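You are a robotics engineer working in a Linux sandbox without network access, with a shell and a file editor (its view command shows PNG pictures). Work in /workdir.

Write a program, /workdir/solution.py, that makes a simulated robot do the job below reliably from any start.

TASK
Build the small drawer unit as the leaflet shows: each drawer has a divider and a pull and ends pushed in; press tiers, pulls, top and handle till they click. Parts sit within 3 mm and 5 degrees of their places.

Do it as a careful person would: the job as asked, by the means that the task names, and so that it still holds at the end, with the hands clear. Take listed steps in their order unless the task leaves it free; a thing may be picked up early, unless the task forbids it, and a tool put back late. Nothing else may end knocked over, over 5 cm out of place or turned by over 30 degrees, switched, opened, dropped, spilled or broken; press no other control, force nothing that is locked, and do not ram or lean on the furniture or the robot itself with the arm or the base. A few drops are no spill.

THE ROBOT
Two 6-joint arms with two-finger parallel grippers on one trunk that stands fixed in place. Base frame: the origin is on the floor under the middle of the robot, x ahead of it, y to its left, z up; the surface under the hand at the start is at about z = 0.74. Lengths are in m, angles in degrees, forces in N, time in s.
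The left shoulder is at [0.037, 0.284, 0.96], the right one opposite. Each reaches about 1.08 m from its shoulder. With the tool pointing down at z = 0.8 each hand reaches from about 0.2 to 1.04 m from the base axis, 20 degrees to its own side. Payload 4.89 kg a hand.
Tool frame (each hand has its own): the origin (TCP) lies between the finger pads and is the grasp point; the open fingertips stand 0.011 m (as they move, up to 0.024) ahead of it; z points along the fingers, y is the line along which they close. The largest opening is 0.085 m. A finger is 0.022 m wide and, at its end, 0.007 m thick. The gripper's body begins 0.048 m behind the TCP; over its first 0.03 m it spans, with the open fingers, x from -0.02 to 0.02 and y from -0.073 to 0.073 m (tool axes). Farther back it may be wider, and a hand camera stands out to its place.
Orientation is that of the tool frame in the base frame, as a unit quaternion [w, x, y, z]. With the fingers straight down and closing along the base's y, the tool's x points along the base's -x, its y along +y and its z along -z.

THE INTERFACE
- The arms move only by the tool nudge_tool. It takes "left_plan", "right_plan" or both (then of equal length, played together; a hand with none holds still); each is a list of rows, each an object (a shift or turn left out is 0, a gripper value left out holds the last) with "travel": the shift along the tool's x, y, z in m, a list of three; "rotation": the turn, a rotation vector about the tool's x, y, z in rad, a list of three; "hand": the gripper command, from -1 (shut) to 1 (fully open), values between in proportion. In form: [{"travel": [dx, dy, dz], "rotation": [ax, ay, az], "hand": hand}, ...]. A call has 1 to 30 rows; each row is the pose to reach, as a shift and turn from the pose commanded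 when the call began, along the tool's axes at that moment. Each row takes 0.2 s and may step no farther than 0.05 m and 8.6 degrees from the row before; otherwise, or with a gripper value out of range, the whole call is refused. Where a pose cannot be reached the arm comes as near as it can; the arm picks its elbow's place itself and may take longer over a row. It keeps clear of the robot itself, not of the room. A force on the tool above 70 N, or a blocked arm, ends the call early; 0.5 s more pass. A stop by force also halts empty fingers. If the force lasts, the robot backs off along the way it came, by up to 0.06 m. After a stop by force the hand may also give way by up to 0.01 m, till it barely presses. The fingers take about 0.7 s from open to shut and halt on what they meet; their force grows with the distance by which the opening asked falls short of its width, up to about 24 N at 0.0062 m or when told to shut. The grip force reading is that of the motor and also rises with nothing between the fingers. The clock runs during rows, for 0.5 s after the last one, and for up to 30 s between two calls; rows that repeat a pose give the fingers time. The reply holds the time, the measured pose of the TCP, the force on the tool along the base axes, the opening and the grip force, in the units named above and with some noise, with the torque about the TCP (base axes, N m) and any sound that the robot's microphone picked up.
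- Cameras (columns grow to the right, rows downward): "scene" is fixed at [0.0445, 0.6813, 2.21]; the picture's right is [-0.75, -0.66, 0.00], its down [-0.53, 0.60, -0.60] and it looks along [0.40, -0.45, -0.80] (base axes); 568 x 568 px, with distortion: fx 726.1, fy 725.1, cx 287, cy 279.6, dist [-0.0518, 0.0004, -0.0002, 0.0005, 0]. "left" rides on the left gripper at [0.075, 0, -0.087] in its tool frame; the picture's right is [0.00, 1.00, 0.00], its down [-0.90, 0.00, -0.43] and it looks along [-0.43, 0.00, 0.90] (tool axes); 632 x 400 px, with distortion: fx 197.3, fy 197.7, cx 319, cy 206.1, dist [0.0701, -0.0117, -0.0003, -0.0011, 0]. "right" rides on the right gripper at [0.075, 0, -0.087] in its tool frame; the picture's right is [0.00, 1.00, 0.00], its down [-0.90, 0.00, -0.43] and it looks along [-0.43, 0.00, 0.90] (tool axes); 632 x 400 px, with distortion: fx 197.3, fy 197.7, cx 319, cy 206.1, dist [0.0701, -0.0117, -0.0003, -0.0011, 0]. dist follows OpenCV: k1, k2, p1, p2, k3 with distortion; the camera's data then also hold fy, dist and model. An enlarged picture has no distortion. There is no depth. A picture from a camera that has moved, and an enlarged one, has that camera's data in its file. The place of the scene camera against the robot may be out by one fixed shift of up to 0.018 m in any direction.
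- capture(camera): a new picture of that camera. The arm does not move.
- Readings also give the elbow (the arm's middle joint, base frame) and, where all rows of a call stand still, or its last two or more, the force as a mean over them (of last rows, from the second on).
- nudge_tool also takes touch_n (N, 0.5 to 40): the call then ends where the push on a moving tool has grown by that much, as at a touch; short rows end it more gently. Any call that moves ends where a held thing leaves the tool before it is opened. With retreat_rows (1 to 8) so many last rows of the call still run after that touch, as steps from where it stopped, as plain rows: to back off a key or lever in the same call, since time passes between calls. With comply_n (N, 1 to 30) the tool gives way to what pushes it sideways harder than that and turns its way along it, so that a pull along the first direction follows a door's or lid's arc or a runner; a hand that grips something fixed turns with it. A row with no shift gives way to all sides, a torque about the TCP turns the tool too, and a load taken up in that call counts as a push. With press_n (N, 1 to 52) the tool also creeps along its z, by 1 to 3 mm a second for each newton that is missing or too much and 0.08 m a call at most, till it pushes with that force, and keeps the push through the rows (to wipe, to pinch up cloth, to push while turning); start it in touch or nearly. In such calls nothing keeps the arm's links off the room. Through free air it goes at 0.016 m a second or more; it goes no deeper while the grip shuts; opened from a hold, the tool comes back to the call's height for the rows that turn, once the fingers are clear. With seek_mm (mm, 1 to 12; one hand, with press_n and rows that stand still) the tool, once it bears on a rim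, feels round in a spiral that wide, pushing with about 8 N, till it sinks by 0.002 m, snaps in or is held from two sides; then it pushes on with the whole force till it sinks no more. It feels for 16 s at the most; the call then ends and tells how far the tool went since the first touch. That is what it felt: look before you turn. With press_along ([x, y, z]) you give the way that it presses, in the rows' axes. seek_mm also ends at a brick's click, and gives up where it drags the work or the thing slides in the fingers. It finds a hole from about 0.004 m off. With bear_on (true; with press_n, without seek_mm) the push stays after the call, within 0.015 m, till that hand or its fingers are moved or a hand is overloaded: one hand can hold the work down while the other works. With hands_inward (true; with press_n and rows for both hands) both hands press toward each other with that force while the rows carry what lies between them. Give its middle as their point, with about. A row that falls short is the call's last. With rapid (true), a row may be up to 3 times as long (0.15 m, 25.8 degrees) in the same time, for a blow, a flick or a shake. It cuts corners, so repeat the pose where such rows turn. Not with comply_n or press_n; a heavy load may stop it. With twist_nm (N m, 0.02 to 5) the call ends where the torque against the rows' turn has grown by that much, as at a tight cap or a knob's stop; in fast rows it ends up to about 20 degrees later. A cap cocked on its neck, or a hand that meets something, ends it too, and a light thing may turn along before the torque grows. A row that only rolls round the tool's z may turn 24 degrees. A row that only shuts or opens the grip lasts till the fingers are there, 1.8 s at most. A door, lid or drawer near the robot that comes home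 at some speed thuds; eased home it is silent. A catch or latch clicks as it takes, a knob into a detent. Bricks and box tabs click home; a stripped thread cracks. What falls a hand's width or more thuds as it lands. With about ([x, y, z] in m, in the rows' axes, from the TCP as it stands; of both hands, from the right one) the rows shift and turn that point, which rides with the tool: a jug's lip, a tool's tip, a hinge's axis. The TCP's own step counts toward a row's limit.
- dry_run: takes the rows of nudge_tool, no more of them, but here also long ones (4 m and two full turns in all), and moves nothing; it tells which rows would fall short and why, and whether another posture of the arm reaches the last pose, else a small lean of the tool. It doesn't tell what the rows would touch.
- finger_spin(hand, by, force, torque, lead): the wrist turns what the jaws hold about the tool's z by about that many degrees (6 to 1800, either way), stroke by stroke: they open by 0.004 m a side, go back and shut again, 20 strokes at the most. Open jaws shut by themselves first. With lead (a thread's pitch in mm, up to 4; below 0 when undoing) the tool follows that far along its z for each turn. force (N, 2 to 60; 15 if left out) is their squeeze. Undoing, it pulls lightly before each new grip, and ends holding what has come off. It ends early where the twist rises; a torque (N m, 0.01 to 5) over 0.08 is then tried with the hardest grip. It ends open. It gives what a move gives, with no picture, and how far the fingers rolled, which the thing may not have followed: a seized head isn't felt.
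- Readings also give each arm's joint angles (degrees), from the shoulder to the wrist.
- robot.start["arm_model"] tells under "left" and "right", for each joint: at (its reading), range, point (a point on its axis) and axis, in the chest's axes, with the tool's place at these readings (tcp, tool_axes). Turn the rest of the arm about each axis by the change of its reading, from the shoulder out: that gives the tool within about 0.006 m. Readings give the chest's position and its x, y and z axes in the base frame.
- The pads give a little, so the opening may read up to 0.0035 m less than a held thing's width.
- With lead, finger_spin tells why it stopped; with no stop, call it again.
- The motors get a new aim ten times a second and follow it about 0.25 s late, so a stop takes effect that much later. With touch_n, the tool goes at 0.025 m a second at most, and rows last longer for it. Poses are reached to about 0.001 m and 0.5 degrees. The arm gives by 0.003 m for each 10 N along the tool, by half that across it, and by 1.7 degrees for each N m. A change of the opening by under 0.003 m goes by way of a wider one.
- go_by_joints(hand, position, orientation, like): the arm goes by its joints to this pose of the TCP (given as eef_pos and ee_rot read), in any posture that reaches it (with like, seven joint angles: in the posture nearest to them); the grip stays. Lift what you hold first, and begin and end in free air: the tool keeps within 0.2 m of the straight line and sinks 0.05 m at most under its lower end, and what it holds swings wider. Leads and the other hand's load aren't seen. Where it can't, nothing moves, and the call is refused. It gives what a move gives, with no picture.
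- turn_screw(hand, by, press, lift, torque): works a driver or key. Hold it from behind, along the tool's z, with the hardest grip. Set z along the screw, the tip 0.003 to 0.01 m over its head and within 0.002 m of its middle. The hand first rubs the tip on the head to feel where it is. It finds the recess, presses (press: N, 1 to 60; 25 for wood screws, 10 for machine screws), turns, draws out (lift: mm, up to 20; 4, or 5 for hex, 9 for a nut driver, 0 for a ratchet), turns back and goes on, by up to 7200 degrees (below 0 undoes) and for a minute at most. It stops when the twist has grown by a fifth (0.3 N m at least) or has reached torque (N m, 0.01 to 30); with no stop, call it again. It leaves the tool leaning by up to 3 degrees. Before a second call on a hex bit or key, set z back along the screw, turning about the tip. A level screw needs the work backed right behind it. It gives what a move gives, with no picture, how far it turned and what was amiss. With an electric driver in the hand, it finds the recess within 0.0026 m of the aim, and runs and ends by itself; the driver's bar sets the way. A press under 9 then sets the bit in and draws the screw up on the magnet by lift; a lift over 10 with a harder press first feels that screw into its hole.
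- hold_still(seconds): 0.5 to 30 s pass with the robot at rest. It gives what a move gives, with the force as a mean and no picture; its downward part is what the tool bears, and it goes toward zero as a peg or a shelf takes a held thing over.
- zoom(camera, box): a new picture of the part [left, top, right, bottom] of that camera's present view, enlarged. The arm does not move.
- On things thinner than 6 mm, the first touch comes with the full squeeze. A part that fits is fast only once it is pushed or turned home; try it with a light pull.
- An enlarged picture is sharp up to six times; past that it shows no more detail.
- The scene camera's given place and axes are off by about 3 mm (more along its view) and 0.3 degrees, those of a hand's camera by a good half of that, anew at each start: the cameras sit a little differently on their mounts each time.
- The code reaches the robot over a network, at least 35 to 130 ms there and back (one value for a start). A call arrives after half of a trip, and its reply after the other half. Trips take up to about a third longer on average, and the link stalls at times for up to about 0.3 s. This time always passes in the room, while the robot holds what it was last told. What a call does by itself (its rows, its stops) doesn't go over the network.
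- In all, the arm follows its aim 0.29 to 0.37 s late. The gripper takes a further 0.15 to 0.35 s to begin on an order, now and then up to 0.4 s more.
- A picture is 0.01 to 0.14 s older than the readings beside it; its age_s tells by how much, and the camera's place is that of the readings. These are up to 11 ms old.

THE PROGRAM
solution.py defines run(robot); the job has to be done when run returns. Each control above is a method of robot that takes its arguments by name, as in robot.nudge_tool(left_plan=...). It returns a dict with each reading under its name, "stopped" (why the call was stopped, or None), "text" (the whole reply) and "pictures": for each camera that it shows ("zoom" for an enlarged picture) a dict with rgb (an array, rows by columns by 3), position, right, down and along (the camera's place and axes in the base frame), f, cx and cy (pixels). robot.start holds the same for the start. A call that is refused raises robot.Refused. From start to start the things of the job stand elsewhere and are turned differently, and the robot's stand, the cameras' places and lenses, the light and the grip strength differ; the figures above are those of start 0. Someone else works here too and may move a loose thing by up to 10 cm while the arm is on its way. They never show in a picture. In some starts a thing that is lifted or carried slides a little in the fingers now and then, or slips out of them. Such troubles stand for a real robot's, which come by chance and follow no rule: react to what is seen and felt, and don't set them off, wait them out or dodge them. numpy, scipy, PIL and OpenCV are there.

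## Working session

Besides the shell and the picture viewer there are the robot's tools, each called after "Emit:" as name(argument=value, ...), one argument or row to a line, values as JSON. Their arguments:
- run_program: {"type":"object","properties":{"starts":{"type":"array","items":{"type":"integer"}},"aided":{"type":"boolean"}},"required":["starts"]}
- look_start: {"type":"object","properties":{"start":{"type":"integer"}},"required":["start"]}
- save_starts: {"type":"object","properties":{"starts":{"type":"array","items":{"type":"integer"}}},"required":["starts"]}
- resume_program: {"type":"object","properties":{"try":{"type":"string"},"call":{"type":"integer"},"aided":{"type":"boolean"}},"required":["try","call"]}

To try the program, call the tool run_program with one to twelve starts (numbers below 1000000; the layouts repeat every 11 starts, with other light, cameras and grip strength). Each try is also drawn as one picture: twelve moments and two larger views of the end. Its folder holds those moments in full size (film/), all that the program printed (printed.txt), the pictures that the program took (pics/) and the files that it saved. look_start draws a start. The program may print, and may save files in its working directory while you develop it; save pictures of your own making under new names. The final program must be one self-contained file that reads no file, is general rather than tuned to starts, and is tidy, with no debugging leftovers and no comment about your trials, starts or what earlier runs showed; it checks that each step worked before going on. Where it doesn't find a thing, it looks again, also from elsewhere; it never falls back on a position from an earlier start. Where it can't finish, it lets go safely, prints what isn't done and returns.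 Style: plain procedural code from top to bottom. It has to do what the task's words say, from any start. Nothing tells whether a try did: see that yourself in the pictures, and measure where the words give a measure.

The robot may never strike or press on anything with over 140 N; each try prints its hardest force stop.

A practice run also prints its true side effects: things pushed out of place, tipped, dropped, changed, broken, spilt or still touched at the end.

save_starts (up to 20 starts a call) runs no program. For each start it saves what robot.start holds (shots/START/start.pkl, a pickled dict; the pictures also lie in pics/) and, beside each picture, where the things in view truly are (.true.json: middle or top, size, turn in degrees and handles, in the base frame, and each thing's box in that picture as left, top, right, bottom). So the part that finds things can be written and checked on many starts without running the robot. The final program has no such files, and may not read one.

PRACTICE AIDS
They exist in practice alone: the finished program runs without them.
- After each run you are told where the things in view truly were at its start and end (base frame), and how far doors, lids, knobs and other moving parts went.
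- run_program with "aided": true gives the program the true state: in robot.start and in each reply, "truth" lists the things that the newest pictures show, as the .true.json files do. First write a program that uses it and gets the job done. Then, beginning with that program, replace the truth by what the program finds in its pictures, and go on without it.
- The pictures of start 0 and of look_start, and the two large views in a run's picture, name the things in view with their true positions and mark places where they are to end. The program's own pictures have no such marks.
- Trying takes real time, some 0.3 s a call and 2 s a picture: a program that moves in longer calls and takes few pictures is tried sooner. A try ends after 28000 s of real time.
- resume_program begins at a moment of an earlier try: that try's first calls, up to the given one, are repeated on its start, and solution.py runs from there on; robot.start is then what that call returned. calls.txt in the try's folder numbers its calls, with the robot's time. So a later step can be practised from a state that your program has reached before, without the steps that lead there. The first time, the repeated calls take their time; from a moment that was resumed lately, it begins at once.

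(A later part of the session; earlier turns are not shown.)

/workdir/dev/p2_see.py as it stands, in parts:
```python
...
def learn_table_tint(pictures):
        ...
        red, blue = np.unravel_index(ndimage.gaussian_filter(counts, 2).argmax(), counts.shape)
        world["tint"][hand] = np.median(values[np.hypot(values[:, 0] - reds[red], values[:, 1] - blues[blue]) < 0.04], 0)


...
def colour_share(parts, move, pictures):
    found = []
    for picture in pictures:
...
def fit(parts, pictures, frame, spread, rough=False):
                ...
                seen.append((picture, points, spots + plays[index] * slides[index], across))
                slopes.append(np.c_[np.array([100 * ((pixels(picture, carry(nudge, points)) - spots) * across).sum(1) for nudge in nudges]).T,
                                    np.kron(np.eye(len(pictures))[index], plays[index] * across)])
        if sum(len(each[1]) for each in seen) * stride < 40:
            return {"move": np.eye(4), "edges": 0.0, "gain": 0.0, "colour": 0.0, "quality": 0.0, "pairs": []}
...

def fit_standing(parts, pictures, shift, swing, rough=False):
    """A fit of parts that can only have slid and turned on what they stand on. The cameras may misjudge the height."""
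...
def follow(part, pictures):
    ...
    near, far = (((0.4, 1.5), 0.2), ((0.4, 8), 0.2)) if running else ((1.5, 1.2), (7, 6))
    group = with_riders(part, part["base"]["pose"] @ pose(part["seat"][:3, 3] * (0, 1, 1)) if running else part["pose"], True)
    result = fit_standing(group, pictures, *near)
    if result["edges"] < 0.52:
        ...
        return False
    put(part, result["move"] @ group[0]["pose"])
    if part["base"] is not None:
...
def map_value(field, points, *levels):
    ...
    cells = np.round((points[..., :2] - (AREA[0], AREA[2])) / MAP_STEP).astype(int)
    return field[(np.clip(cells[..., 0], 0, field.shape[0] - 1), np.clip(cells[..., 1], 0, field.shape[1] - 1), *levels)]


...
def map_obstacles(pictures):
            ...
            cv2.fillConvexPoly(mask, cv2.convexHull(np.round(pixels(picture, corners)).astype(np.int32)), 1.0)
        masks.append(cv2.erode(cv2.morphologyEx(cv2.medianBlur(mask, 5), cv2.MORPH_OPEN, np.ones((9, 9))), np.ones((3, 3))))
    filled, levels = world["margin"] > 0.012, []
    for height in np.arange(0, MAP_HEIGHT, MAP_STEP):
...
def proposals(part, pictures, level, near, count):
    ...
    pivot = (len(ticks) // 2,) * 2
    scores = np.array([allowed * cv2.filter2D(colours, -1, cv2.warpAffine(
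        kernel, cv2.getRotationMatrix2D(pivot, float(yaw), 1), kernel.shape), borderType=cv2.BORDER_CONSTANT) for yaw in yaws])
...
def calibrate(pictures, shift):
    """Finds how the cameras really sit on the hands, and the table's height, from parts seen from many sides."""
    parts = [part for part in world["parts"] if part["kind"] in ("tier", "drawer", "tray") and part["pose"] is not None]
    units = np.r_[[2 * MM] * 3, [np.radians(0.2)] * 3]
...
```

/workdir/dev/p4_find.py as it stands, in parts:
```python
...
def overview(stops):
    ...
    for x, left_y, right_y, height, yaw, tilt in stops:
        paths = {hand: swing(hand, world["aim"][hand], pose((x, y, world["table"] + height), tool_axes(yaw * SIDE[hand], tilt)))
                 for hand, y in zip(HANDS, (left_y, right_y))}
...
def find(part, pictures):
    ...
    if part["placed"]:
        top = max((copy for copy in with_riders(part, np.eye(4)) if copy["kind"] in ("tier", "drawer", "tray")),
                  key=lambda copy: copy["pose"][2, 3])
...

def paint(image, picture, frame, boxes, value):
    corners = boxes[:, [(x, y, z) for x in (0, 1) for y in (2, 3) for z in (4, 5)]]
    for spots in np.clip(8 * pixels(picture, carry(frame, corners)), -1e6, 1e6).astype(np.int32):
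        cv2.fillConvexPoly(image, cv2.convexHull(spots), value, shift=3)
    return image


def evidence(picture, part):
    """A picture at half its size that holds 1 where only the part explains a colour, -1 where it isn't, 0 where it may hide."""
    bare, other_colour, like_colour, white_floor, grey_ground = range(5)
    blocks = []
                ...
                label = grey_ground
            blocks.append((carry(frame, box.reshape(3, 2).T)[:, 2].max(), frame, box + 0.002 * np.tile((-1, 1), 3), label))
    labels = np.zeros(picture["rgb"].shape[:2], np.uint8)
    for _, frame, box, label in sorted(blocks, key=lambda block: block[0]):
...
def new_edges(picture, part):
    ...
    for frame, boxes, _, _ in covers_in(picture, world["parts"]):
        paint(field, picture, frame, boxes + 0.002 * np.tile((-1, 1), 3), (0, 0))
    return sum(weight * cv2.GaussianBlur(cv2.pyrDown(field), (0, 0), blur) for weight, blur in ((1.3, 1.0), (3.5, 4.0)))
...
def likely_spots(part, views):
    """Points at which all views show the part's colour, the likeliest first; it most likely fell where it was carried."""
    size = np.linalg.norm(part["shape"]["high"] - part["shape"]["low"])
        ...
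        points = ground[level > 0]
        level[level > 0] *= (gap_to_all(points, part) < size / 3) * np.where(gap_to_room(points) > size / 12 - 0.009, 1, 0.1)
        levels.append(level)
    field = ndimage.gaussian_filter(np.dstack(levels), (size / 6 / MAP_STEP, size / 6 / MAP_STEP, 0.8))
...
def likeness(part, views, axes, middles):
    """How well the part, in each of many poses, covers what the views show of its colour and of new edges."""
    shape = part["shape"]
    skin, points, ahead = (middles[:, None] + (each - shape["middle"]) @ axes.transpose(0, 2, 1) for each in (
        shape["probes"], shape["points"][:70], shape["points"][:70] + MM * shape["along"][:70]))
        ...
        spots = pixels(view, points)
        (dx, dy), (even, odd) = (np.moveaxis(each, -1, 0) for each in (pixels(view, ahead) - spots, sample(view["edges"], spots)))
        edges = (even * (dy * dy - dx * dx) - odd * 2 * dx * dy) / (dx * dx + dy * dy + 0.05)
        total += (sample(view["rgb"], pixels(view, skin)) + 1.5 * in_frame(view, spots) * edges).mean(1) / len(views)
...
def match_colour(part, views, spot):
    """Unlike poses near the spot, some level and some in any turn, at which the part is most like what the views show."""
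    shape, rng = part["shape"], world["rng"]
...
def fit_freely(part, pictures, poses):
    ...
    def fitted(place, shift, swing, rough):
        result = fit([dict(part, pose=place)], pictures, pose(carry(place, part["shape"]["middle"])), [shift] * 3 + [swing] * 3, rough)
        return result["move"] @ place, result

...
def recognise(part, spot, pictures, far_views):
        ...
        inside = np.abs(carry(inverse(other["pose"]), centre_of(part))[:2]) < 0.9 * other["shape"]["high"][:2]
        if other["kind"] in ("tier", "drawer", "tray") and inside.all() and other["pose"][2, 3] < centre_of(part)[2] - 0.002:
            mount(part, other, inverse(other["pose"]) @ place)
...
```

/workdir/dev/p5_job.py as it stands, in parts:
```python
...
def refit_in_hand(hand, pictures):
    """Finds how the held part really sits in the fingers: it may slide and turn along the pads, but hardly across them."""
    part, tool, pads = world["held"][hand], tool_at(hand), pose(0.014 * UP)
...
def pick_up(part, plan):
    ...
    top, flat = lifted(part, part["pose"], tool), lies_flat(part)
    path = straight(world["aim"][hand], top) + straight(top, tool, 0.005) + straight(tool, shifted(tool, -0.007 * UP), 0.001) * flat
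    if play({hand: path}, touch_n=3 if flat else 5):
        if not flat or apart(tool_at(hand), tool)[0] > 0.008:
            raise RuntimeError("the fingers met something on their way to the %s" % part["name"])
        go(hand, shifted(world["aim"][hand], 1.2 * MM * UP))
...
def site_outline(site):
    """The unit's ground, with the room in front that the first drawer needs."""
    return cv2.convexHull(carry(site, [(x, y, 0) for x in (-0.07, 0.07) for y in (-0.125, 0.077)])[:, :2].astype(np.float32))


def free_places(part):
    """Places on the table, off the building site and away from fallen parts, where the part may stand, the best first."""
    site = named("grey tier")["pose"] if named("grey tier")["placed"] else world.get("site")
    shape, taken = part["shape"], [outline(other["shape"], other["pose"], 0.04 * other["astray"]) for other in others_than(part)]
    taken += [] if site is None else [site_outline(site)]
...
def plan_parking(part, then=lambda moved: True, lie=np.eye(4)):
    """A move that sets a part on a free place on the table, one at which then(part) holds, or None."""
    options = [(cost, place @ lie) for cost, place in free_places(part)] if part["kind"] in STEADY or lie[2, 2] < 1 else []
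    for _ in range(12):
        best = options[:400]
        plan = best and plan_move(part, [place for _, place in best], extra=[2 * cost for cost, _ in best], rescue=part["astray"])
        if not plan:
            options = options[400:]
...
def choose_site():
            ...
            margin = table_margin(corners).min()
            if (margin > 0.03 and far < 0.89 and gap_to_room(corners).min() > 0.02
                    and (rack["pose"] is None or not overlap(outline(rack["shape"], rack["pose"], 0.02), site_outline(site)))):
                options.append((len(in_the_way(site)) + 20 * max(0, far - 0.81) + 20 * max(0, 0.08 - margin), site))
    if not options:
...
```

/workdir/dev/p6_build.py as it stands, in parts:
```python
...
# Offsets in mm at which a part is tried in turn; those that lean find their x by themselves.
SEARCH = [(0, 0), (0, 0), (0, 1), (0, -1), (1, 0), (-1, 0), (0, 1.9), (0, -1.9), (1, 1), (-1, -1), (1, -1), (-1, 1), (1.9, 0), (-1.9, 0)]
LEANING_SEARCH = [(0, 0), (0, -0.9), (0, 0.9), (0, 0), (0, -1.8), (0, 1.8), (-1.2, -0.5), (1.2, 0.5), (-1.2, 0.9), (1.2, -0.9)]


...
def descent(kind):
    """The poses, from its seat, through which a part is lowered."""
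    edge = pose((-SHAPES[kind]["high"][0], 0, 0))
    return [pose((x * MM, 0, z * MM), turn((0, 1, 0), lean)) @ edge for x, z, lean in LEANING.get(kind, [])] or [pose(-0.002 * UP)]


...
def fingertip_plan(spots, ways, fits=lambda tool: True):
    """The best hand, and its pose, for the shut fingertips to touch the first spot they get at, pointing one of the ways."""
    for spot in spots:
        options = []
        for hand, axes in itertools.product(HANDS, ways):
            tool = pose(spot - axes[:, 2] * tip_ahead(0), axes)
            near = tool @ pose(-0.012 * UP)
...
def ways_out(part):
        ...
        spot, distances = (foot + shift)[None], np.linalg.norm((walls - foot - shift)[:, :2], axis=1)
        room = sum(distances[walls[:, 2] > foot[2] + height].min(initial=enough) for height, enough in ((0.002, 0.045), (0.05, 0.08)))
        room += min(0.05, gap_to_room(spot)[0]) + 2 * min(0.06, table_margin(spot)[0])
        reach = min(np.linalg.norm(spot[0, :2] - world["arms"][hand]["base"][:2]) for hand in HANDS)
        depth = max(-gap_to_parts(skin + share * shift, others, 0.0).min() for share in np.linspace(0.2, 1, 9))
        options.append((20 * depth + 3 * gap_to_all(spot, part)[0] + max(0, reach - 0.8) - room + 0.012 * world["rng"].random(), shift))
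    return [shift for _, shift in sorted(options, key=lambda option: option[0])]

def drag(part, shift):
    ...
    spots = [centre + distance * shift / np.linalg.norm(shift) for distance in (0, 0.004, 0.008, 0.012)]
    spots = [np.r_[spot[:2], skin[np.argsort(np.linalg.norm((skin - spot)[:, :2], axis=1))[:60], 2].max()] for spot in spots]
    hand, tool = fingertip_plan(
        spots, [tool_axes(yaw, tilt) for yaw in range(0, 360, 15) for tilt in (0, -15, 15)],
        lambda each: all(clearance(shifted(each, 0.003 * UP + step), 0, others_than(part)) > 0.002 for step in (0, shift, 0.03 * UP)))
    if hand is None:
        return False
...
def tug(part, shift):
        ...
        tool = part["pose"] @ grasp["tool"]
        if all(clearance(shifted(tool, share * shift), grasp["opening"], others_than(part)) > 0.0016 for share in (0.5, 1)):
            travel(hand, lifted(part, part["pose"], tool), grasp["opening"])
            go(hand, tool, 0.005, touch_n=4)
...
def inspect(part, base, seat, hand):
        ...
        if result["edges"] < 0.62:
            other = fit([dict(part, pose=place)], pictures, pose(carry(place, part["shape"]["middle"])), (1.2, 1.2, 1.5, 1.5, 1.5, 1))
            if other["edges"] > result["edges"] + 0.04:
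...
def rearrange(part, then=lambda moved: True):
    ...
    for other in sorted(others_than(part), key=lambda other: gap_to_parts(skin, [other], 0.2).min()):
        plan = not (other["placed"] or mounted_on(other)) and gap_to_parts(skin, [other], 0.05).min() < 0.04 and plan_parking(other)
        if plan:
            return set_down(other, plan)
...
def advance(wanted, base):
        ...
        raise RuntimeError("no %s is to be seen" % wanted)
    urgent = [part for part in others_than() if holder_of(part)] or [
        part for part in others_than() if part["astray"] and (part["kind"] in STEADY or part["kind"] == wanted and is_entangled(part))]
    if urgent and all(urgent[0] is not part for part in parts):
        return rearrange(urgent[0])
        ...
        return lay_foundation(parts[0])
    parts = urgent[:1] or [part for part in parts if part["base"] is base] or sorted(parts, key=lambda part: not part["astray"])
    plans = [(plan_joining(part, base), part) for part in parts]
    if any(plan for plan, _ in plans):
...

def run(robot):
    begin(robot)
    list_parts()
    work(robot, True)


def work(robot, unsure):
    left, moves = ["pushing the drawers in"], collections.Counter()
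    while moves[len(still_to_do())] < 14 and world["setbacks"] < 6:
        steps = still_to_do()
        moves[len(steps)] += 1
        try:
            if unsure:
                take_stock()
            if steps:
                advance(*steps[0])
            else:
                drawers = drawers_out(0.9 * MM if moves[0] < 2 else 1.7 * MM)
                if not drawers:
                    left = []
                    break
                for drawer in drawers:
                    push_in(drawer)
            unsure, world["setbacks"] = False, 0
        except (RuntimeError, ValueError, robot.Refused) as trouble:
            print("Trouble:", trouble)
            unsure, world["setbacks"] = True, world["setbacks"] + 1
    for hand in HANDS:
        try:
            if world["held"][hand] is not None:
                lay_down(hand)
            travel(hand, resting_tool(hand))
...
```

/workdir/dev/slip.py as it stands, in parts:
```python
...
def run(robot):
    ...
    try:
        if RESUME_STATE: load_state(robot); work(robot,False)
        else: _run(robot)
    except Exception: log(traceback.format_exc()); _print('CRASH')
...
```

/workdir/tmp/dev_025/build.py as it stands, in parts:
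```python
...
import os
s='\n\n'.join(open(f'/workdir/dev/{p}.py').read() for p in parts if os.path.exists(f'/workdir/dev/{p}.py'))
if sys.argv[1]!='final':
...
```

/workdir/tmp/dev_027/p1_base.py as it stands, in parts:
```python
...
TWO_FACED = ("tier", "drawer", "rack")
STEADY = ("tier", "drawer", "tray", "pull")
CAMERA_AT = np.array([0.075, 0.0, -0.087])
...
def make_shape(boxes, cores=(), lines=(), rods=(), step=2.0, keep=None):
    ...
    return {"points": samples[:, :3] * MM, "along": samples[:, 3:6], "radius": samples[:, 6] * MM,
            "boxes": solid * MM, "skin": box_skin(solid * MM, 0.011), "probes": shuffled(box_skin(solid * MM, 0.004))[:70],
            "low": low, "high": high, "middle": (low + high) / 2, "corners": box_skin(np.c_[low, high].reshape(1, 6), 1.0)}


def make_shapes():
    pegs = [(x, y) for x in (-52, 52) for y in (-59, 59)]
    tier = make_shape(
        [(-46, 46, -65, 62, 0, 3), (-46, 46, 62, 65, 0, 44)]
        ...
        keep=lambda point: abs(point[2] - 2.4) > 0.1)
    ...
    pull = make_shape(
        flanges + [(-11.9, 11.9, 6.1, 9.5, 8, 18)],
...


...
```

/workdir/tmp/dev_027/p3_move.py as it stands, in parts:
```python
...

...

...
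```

```bash
cd /workdir; mkdir -p tmp/dev_028pre && cp dev/p*.py tmp/dev_028pre/; cat > tmp/ed.py <<'E'
import sys; sys.path.insert(0,'/workdir/dev')
from sub import *
f='p1_base.py'
cut(f,'''            "boxes": solid * MM, "skin"''','\n\ndef make_shapes','''            "boxes": solid * MM, "skin": box_skin(solid * MM, 0.011),
            "probes": shuffled(box_skin(solid * MM, 0.004))[:70], "low": low, "high": high,
            "middle": (low + high) / 2, "corners": box_skin(np.c_[low, high].reshape(1, 6), 1.0)}
''')
sub(f,'''    flanges = [(-15.9, 15.9, *span) for span in ((3.6''','''    flanges = [(-15.9, 15.9, *span)
               for span in ((3.6''')
sub(f,'''"divider": divider, "tray": tray, "handle": handle, "rack": rack}''','''"divider": divider, "tray": tray,
            "handle": handle, "rack": rack}''')
sub(f,'''(-22, 22, -32, 32, -66, -48), (-40, 40, -42, 42, -150, -70),
            (-66''','''(-22, 22, -32, 32, -66, -48),
            (-40, 40, -42, 42, -150, -70), (-66''')
sub(f,'''    elbow = arm["base"] + (span * forward + np.cross(span, normal) * np.sqrt(arm["upper"] ** 2 - forward ** 2)) / stretch
''','''    upward = np.sqrt(arm["upper"] ** 2 - forward ** 2)
    elbow = arm["base"] + (span * forward + np.cross(span, normal) * upward) / stretch
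''')
f='p2_see.py'
sub(f,'''        world["tint"][hand] = np.median(values[np.hypot(values[:, 0] - reds[red], values[:, 1] - blues[blue]) < 0.04], 0)
''','''        commonest = np.hypot(values[:, 0] - reds[red], values[:, 1] - blues[blue]) < 0.04
        world["tint"][hand] = np.median(values[commonest], 0)
''')
cut(f,'''                slopes.append(np.c_[np.array([100''','        if sum(len(each[1])','''                moved = [((pixels(picture, carry(nudge, points)) - spots) * across).sum(1) for nudge in nudges]
                slid = np.kron(np.eye(len(pictures))[index], plays[index] * across)
                slopes.append(np.c_[100 * np.array(moved).T, slid])
''')
sub(f,'''    group = with_riders(part, part["base"]["pose"] @ pose(part["seat"][:3, 3] * (0, 1, 1)) if running else part["pose"], True)
''','''    thought = part["base"]["pose"] @ pose(part["seat"][:3, 3] * (0, 1, 1)) if running else part["pose"]
    group = with_riders(part, thought, True)
''')
sub(f,'result["move"] @ group[0]["pose"])','result["move"] @ thought)')
sub(f,'''    return field[(np.clip(cells[..., 0], 0, field.shape[0] - 1), np.clip(cells[..., 1], 0, field.shape[1] - 1), *levels)]
''','''    cells = np.clip(cells, 0, np.array(field.shape[:2]) - 1)
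    return field[(cells[..., 0], cells[..., 1], *levels)]
''')
sub(f,'''        masks.append(cv2.erode(cv2.morphologyEx(cv2.medianBlur(mask, 5), cv2.MORPH_OPEN, np.ones((9, 9))), np.ones((3, 3))))
''','''        mask = cv2.morphologyEx(cv2.medianBlur(mask, 5), cv2.MORPH_OPEN, np.ones((9, 9)))
        masks.append(cv2.erode(mask, np.ones((3, 3))))
''')
cut(f,'    scores = np.array([allowed * cv2.filter2D','    found = []','''    kernels = [cv2.warpAffine(kernel, cv2.getRotationMatrix2D(pivot, float(yaw), 1), kernel.shape) for yaw in yaws]
    scores = np.array([allowed * cv2.filter2D(colours, -1, each, borderType=cv2.BORDER_CONSTANT) for each in kernels])
''')
f='p3_move.py'
sub(f,'''0.006, 0.0), (boxes[abs''','''0.006, 0.0),
              (boxes[abs''')
sub(f,'''        options.append((np.abs(np.diff([posture(hand, tool)[1] for tool in [start] + path])).max() > 180, abs(yaw), path))
        if not options[-1][0]:
''','''        over_the_stop = np.abs(np.diff([posture(hand, tool)[1] for tool in [start] + path])).max() > 180
        options.append((over_the_stop, abs(yaw), path))
        if not over_the_stop:
''')
sub(f,'''        legs = [straight(start, tops[0]), [within_reach(hand, tool) for tool in swing(hand, *tops)], straight(tops[1], goal)]
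        path, last = [], start
        for tool in sum(legs, []):
''','''        across = [within_reach(hand, tool) for tool in swing(hand, *tops)]
        path, last = [], start
        for tool in straight(start, tops[0]) + across + straight(tops[1], goal):
''')
sub(f,'''    options = []
    for distance, tilt, yaw in itertools.product((0.31, 0.36, 0.42), (25, 0, -15, 45) if earlier else (25, 0), range(0, 360, 30)):
''','''    options, tilts = [], (25, 0, -15, 45) if earlier else (25, 0)
    for distance, tilt, yaw in itertools.product((0.31, 0.36, 0.42), tilts, range(0, 360, 30)):
''')
sub(f,'''< -0.18 or gap_between_arms''','''< -0.18
                or gap_between_arms''')
sub(f,'''        options.append((0.3 * shift + 0.001 * angle + 0.2 * strain(hand, tool) - 0.004 * tilt * (not earlier) + 2 * distance
                        - 0.3 * np.log(np.array(shares) + 0.02).mean() + sameness, tool))
''','''        effort = 0.3 * shift + 0.001 * angle + 0.2 * strain(hand, tool)
        sight = 0.3 * np.log(np.array(shares) + 0.02).mean() + 0.004 * tilt * (not earlier) - 2 * distance
        options.append((effort - sight + sameness, tool))
''')
sub(f,'their middle in mm, the axis they close along, the width, a cost.','their middle in mm, the axis, the width, and a cost.')
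sub(f,'''(-30, -20, -10, 10, 20, 30)] + [''','''(-30, -20, -10, 10, 20, 30)]
        + [''')
sub(f,'''"""Of the trials, each the fingertips' middle, the tool's axes, a width and a cost, those at which the open fingers fit."""''','''"""The trials (the fingertips' middle, the tool's axes, a width and a cost) at which the open fingers fit."""''')
cut(f,'    return make_grasps(kind, [(point + 9','\n\n@functools','''    trials = []
    for (point, axis, width, cost), yaw, tilt in itertools.product(pinch_sites(kind), (0, 180), range(-60, 61, 5)):
        tip = point + 9 * abs(np.sin(np.radians(tilt))) * UP
        trials.append((tip, tool_axes(yaw + 90 * (axis == 0), tilt), width, cost))
    return make_grasps(kind, trials)
''')
sub(f,'One that lies flat is aimed at higher up, since the fingertips then feel their way down.','A flat one is aimed at higher up, since the fingertips then feel their way down.')
sub(f,'till its fingertips are over the part at that place and over all loose parts.','till its fingertips are over the part at that place and all loose parts.')
cut(f,'    top = lifted(part, place, tool)\n','\n\ndef ways_to_pick','''    top, with_part = lifted(part, place, tool), parts + [dict(part, pose=place)]
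    return all(clearance(between(tool, top, share), grasp["opening"], with_part if share else parts) > 0.0016
               for share in (0, 0.3, 0.6, 1))
''')
cut(f,'    costs = np.array([np.array([grasp["cost"]','    return HANDS, grasps','''    either = np.array([grasp["cost"] for grasp in grasps]) + lean_of(picks) / 20
    costs = np.array([either + 2 * np.maximum(0, -SIDE[hand] * picks[:, 1, 3])
                      + np.maximum(strain(hand, picks), strain(hand, shifted(picks, 0.07 * UP))) for hand in HANDS])
''')
sub(f,'''        if np.isfinite(costs[h, g]) and (holder_of(part) or fingers_fit(part, part["pose"], grasps[g], others_than(part))):
''','''        if np.isinf(costs[h, g]):
            break
        if holder_of(part) or fingers_fit(part, part["pose"], grasps[g], others_than(part)):
''')
sub(f,'''    middles = world["rng"].uniform((0.68, -0.2, world["table"] + 0.12), (0.9, 0.2, world["table"] + 0.34), (len(places), 3))
''','''    middles = world["rng"].uniform((0.68, -0.2, 0.12), (0.9, 0.2, 0.34), (len(places), 3)) + world["table"] * UP
''')
cut(f,'    for index in np.argsort(costs)[:40]:','            return places[index]','''    load, parts = dict(part, grip=inverse(first["tool"])), others_than(part)
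    for index in np.argsort(costs)[:40]:
        gaps = (clearance(places[index] @ grasp["tool"], grasp["opening"], parts, held)
                for grasp, held in ((first, load), (second, None)))
        if np.isfinite(costs[index]) and min(gaps) > 0.02:
''')
f='p4_find.py'
cut(f,'        paths = {hand: swing(hand, world["aim"][hand], pose((x, y','        if play(','''        goals = {hand: pose((x, y, world["table"] + height), tool_axes(yaw * SIDE[hand], tilt))
                 for hand, y in zip(HANDS, (left_y, right_y))}
        paths = {hand: swing(hand, world["aim"][hand], goal) for hand, goal in goals.items()}
''')
sub(f,'''"""A picture at half its size that holds 1 where only the part explains a colour, -1 where it isn't, 0 where it may hide."""''','''"""A half-size picture: 1 where only the part explains a colour, -1 where it isn't, 0 where it may hide."""''')
sub(f,'''            blocks.append((carry(frame, box.reshape(3, 2).T)[:, 2].max(), frame, box + 0.002 * np.tile((-1, 1), 3), label))
''','''            blocks.append((carry(frame, box.reshape(3, 2).T)[:, 2].max(), frame, box, label))
''')
cut(f,'def paint(','\n\ndef evidence','''def paint(image, picture, frame, boxes, value):
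    """Fills the outlines of the boxes, a little grown."""
    boxes = boxes + 0.002 * np.tile((-1, 1), 3)
    corners = boxes[:, [(x, y, z) for x in (0, 1) for y in (2, 3) for z in (4, 5)]]
    for spots in np.clip(8 * pixels(picture, carry(frame, corners)), -1e6, 1e6).astype(np.int32):
        cv2.fillConvexPoly(image, cv2.convexHull(spots), value, shift=3)
''')
sub(f,'paint(field, picture, frame, boxes + 0.002 * np.tile((-1, 1), 3), (0, 0))','paint(field, picture, frame, boxes, (0, 0))')
sub(f,'''Points at which all views show the part's colour, the likeliest first; it most likely fell where it was carried.''','''Points at which all views show the part's colour, the likeliest first: near the way that it was carried.''')
sub(f,'''        level[level > 0] *= (gap_to_all(points, part) < size / 3) * np.where(gap_to_room(points) > size / 12 - 0.009, 1, 0.1)
''','''        supported, free = gap_to_all(points, part) < size / 3, gap_to_room(points) > size / 12 - 0.009
        level[level > 0] *= supported * np.where(free, 1, 0.1)
''')
sub(f,'''        (dx, dy), (even, odd) = (np.moveaxis(each, -1, 0) for each in (pixels(view, ahead) - spots, sample(view["edges"], spots)))
''','''        dx, dy = np.moveaxis(pixels(view, ahead) - spots, -1, 0)
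        even, odd = np.moveaxis(sample(view["edges"], spots), -1, 0)
''')
sub(f,'Unlike poses near the spot, some level and some in any turn, at which the part is most like what the views show.','Unlike poses near the spot, some level and some in any turn, at which the part suits the views best.')
sub(f,'''        result = fit([dict(part, pose=place)], pictures, pose(carry(place, part["shape"]["middle"])), [shift] * 3 + [swing] * 3, rough)
''','''        result = fit_at(part, place, pictures, [shift] * 3 + [swing] * 3, rough)
''')
sub('p2_see.py','def fit_standing(','''def fit_at(part, place, pictures, spread, rough=False):
    """A fit of one part from a given place, along and about the base frame's axes."""
    return fit([dict(part, pose=place)], pictures, pose(carry(place, part["shape"]["middle"])), spread, rough)


def fit_standing(''')
sub(f,'''        if other["kind"] in ("tier", "drawer", "tray") and inside.all() and other["pose"][2, 3] < centre_of(part)[2] - 0.002:''','''        if other["kind"] in HOLLOW and inside.all() and other["pose"][2, 3] < centre_of(part)[2] - 0.002:''')
sub(f,'copy["kind"] in ("tier", "drawer", "tray")','copy["kind"] in HOLLOW')
sub('p2_see.py','part["kind"] in ("tier", "drawer", "tray")','part["kind"] in HOLLOW')
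sub('p1_base.py','STEADY = (','HOLLOW = ("tier", "drawer", "tray")\nSTEADY = (')
f='p5_job.py'
sub(f,'Finds how the held part really sits in the fingers: it may slide and turn along the pads, but hardly across them.','Finds how the held part really sits: it may slide and turn along the pads, but hardly across them.')
sub(f,'''    path = straight(world["aim"][hand], top) + straight(top, tool, 0.005) + straight(tool, shifted(tool, -0.007 * UP), 0.001) * flat
''','''    path = straight(world["aim"][hand], top) + straight(top, tool, 0.005)
    if flat:
        path += straight(tool, shifted(tool, -0.007 * UP), 0.001)
''')
sub(f,'''    return cv2.convexHull(carry(site, [(x, y, 0) for x in (-0.07, 0.07) for y in (-0.125, 0.077)])[:, :2].astype(np.float32))
''','''    corners = carry(site, [(x, y, 0) for x in (-0.07, 0.07) for y in (-0.125, 0.077)])
    return cv2.convexHull(corners[:, :2].astype(np.float32))
''')
sub(f,'Places on the table, off the building site and away from fallen parts, where the part may stand, the best first.','Places for the part on the table, off the building site and away from fallen parts, the best first.')
sub(f,'''    shape, taken = part["shape"], [outline(''','''    shape = part["shape"]
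    taken = [outline(''')
sub(f,'''    options = [(cost, place @ lie) for cost, place in free_places(part)] if part["kind"] in STEADY or lie[2, 2] < 1 else []
    for _ in range(12):
        best = options[:400]
        plan = best and plan_move(part, [place for _, place in best], extra=[2 * cost for cost, _ in best], rescue=part["astray"])
''','''    if part["kind"] not in STEADY and lie[2, 2] > 0.99:
        return None
    options = [(cost, place @ lie) for cost, place in free_places(part)]
    for _ in range(12):
        places, costs = [place for _, place in options[:400]], [2 * cost for cost, _ in options[:400]]
        plan = places and plan_move(part, places, extra=costs, rescue=part["astray"])
''')
sub(f,'''            if (margin > 0.03 and far < 0.89 and gap_to_room(corners).min() > 0.02
                    and (rack["pose"] is None or not overlap(outline(rack["shape"], rack["pose"], 0.02), site_outline(site)))):
''','''            at_rack = rack["pose"] is not None and overlap(
                outline(rack["shape"], rack["pose"], 0.02), site_outline(site))
            if margin > 0.03 and far < 0.89 and gap_to_room(corners).min() > 0.02 and not at_rack:
''')
f='p6_build.py'
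sub(f,'(0, 1.9), (0, -1.9), (1, 1)','(0, 1.9), (0, -1.9),\n          (1, 1)')
sub(f,'(0, -1.8), (0, 1.8), (-1.2','(0, -1.8), (0, 1.8),\n                  (-1.2')
sub(f,'''    edge = pose((-SHAPES[kind]["high"][0], 0, 0))
    return [pose((x * MM, 0, z * MM), turn((0, 1, 0), lean)) @ edge for x, z, lean in LEANING.get(kind, [])] or [pose(-0.002 * UP)]
''','''    if kind not in LEANING:
        return [pose(-0.002 * UP)]
    edge = pose((-SHAPES[kind]["high"][0], 0, 0))
    return [pose((x * MM, 0, z * MM), turn((0, 1, 0), lean)) @ edge for x, z, lean in LEANING[kind]]
''')
sub(f,'The best hand, and its pose, for the shut fingertips to touch the first spot they get at, pointing one of the ways.','The best hand and pose, if any, for the shut fingertips to touch one of the spots, pointing one of the ways.')
sub(f,'''        room = sum(distances[walls[:, 2] > foot[2] + height].min(initial=enough) for height, enough in ((0.002, 0.045), (0.05, 0.08)))
''','''        room = sum(distances[walls[:, 2] > foot[2] + height].min(initial=enough)
                   for height, enough in ((0.002, 0.045), (0.05, 0.08)))
''')
sub(f,'''        options.append((20 * depth + 3 * gap_to_all(spot, part)[0] + max(0, reach - 0.8) - room + 0.012 * world["rng"].random(), shift))
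''','''        cost = 20 * depth + 3 * gap_to_all(spot, part)[0] + max(0, reach - 0.8) - room
        options.append((cost + 0.012 * world["rng"].random(), shift))
''')
sub(f,'''    spots = [np.r_[spot[:2], skin[np.argsort(np.linalg.norm((skin - spot)[:, :2], axis=1))[:60], 2].max()] for spot in spots]
''','''    for spot in spots:
        spot[2] = skin[np.argsort(np.linalg.norm((skin - spot)[:, :2], axis=1))[:60], 2].max()
''')
sub(f,'''others_than(part)) > 0.002 for step in''','''others_than(part)) > 0.002
                         for step in''')
sub(f,'''        if all(clearance(shifted(tool, share * shift), grasp["opening"], others_than(part)) > 0.0016 for share in (0.5, 1)):
''','''        gaps = [clearance(shifted(tool, share * shift), grasp["opening"], others_than(part)) for share in (0.5, 1)]
        if min(gaps) > 0.0016:
''')
sub(f,'''fit([dict(part, pose=place)], pictures, pose(carry(place, part["shape"]["middle"])), (1.2,''','''fit_at(part, place, pictures, (1.2,''')
sub(f,'''        plan = not (other["placed"] or mounted_on(other)) and gap_to_parts(skin, [other], 0.05).min() < 0.04 and plan_parking(other)
''','''        movable = not other["placed"] and not mounted_on(other)
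        plan = movable and gap_to_parts(skin, [other], 0.05).min() < 0.04 and plan_parking(other)
''')
sub(f,'''    urgent = [part for part in others_than() if holder_of(part)] or [
        part for part in others_than() if part["astray"] and (part["kind"] in STEADY or part["kind"] == wanted and is_entangled(part))]
''','''    fallen = [part for part in others_than() if part["astray"]
              and (part["kind"] in STEADY or part["kind"] == wanted and is_entangled(part))]
    urgent = [part for part in others_than() if holder_of(part)] or fallen
''')
sub(f,'''    parts = urgent[:1] or [part for part in parts if part["base"] is base] or sorted(parts, key=lambda part: not part["astray"])
''','''    parts.sort(key=lambda part: not part["astray"])
    parts = urgent[:1] or [part for part in parts if part["base"] is base] or parts
''')
cut(f,'def run(robot):',None,'''def run(robot):
    begin(robot)
    list_parts()
    unsure, finished, moves = True, False, collections.Counter()
    while not finished and moves[len(still_to_do())] < 14 and world["setbacks"] < 6:
        steps = still_to_do()
        moves[len(steps)] += 1
        try:
            if unsure:
                take_stock()
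            if steps:
                advance(*steps[0])
            else:
                drawers = drawers_out(0.9 * MM if moves[0] < 2 else 1.7 * MM)
                for drawer in drawers:
                    push_in(drawer)
                finished = not drawers
            unsure, world["setbacks"] = False, 0
        except (RuntimeError, ValueError, robot.Refused) as trouble:
            print("Trouble:", trouble)
            unsure, world["setbacks"] = True, world["setbacks"] + 1
    for hand in HANDS:
        try:
            if world["held"][hand] is not None:
                lay_down(hand)
            travel(hand, resting_tool(hand))
        except (RuntimeError, ValueError, robot.Refused) as trouble:
            print("Trouble:", trouble)
    left = [name for name, _ in still_to_do()] + ["pushing the drawers in"]
    print("Done." if finished else "Not done: " + ", ".join(left))
''')
for t in('full.py','slip.py'):
    sub(t,'''        if RESUME_STATE: load_state(robot); work(robot,False)
        else: _run(robot)''','''        _run(robot)''')
E
python tmp/ed.py && awk 'length>120{print FILENAME":"FNR": "$0}' dev/p?_*.py; python dev/build.py final; cat > tmp/lint.py <<'E'
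import ast,builtins,re,symtable
s=open('solution.py').read(); t=ast.parse(s)
top={n.name for n in t.body if isinstance(n,ast.FunctionDef)}|{x.id for n in t.body if isinstance(n,ast.Assign) for x in n.targets}|{(a.asname or a.name) for n in t.body if isinstance(n,(ast.Import,ast.ImportFrom)) for a in n.names}
loads=[n.id for n in ast.walk(t) if isinstance(n,ast.Name) and isinstance(n.ctx,ast.Load)]
print('unused',[n for n in top if n not in loads])
def walk(st):
    for sy in st.get_symbols():
        if sy.is_global() and sy.get_name() not in top and not hasattr(builtins,sy.get_name()): print('undefined',st.get_name(),sy.get_name())
        if st.get_type()=='function' and sy.is_local() and sy.get_name() in top: print('shadows',st.get_name(),sy.get_name())
    for c in st.get_children(): walk(c)
walk(symtable.symtable(s,'s','exec'))
for f in t.body:
    if isinstance(f,ast.FunctionDef):
        L={n.id for n in ast.walk(f) if isinstance(n,ast.Name) and isinstance(n.ctx,ast.Load)}
        S={n.id for n in ast.walk(f) if isinstance(n,ast.Name) and isinstance(n.ctx,ast.Store)}|{a.arg for a in f.args.args}
        if S-L-{'_'}: print('unused local',f.name,S-L-{'_'})
print(len(s.split('\n')),'lines')
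E
python tmp/lint.py
```

```text
unused ['run']
shadows fit_standing swing
shadows proposals rest
shadows best_pose swing
shadows fitted swing
shadows fit_freely swing
shadows fitted swing
shadows refit_in_hand swing
2157 lines
```

```bash
cd /workdir; sed -i -E 's/\bswing\(/sweep(/g; s/\brest\(\)/rest_hands()/g' dev/p?_*.py; awk 'length>120{print FILENAME":"FNR": "$0}' dev/p?_*.py; python dev/build.py final; python tmp/lint.py; (python tmp/t8.py 027_start4:104:f 027_start3:352 027_start0:21 027_start0:46 > tmp/o1 2>&1 & python tmp/t8.py 027_start2:322 027_start2:82 027_start0:348 > tmp/o2 2>&1; wait); cat tmp/o1 tmp/o2; python dev/build.py slip
```

```text
unused ['run']
2157 lines
027_start4:104:f join drawer 1 lean 6 w 2.4 2s
027_start3:352 travel (('drag', array([-45.,   0.,   0.])), 'left', array([893., 214., 853.])) 31s
027_start0:21 set_down ('yellow tier lean 20 w 3.0', array([1035.,  330.,  741.]), array([0., 0., 1.])) 3s
027_start0:46 join drawer 2 lean 0 w 2.4 0s
027_start2:322 set_down ('pull 1 lean 6 w 17.8', array([ 846., -197.,  750.]), array([0.81, 0.58, 0.  ])) 21s
027_start2:82 set_down ('pull 3 lean 0 w 31.8', array([ 795., -164.,  757.]), array([ 0.  , -0.01, -1.  ])) 15s
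027_start0:348 hand_over ('pull 1 lean 0 w 24.0', array([ 0., 24., 26.])) 7s
```

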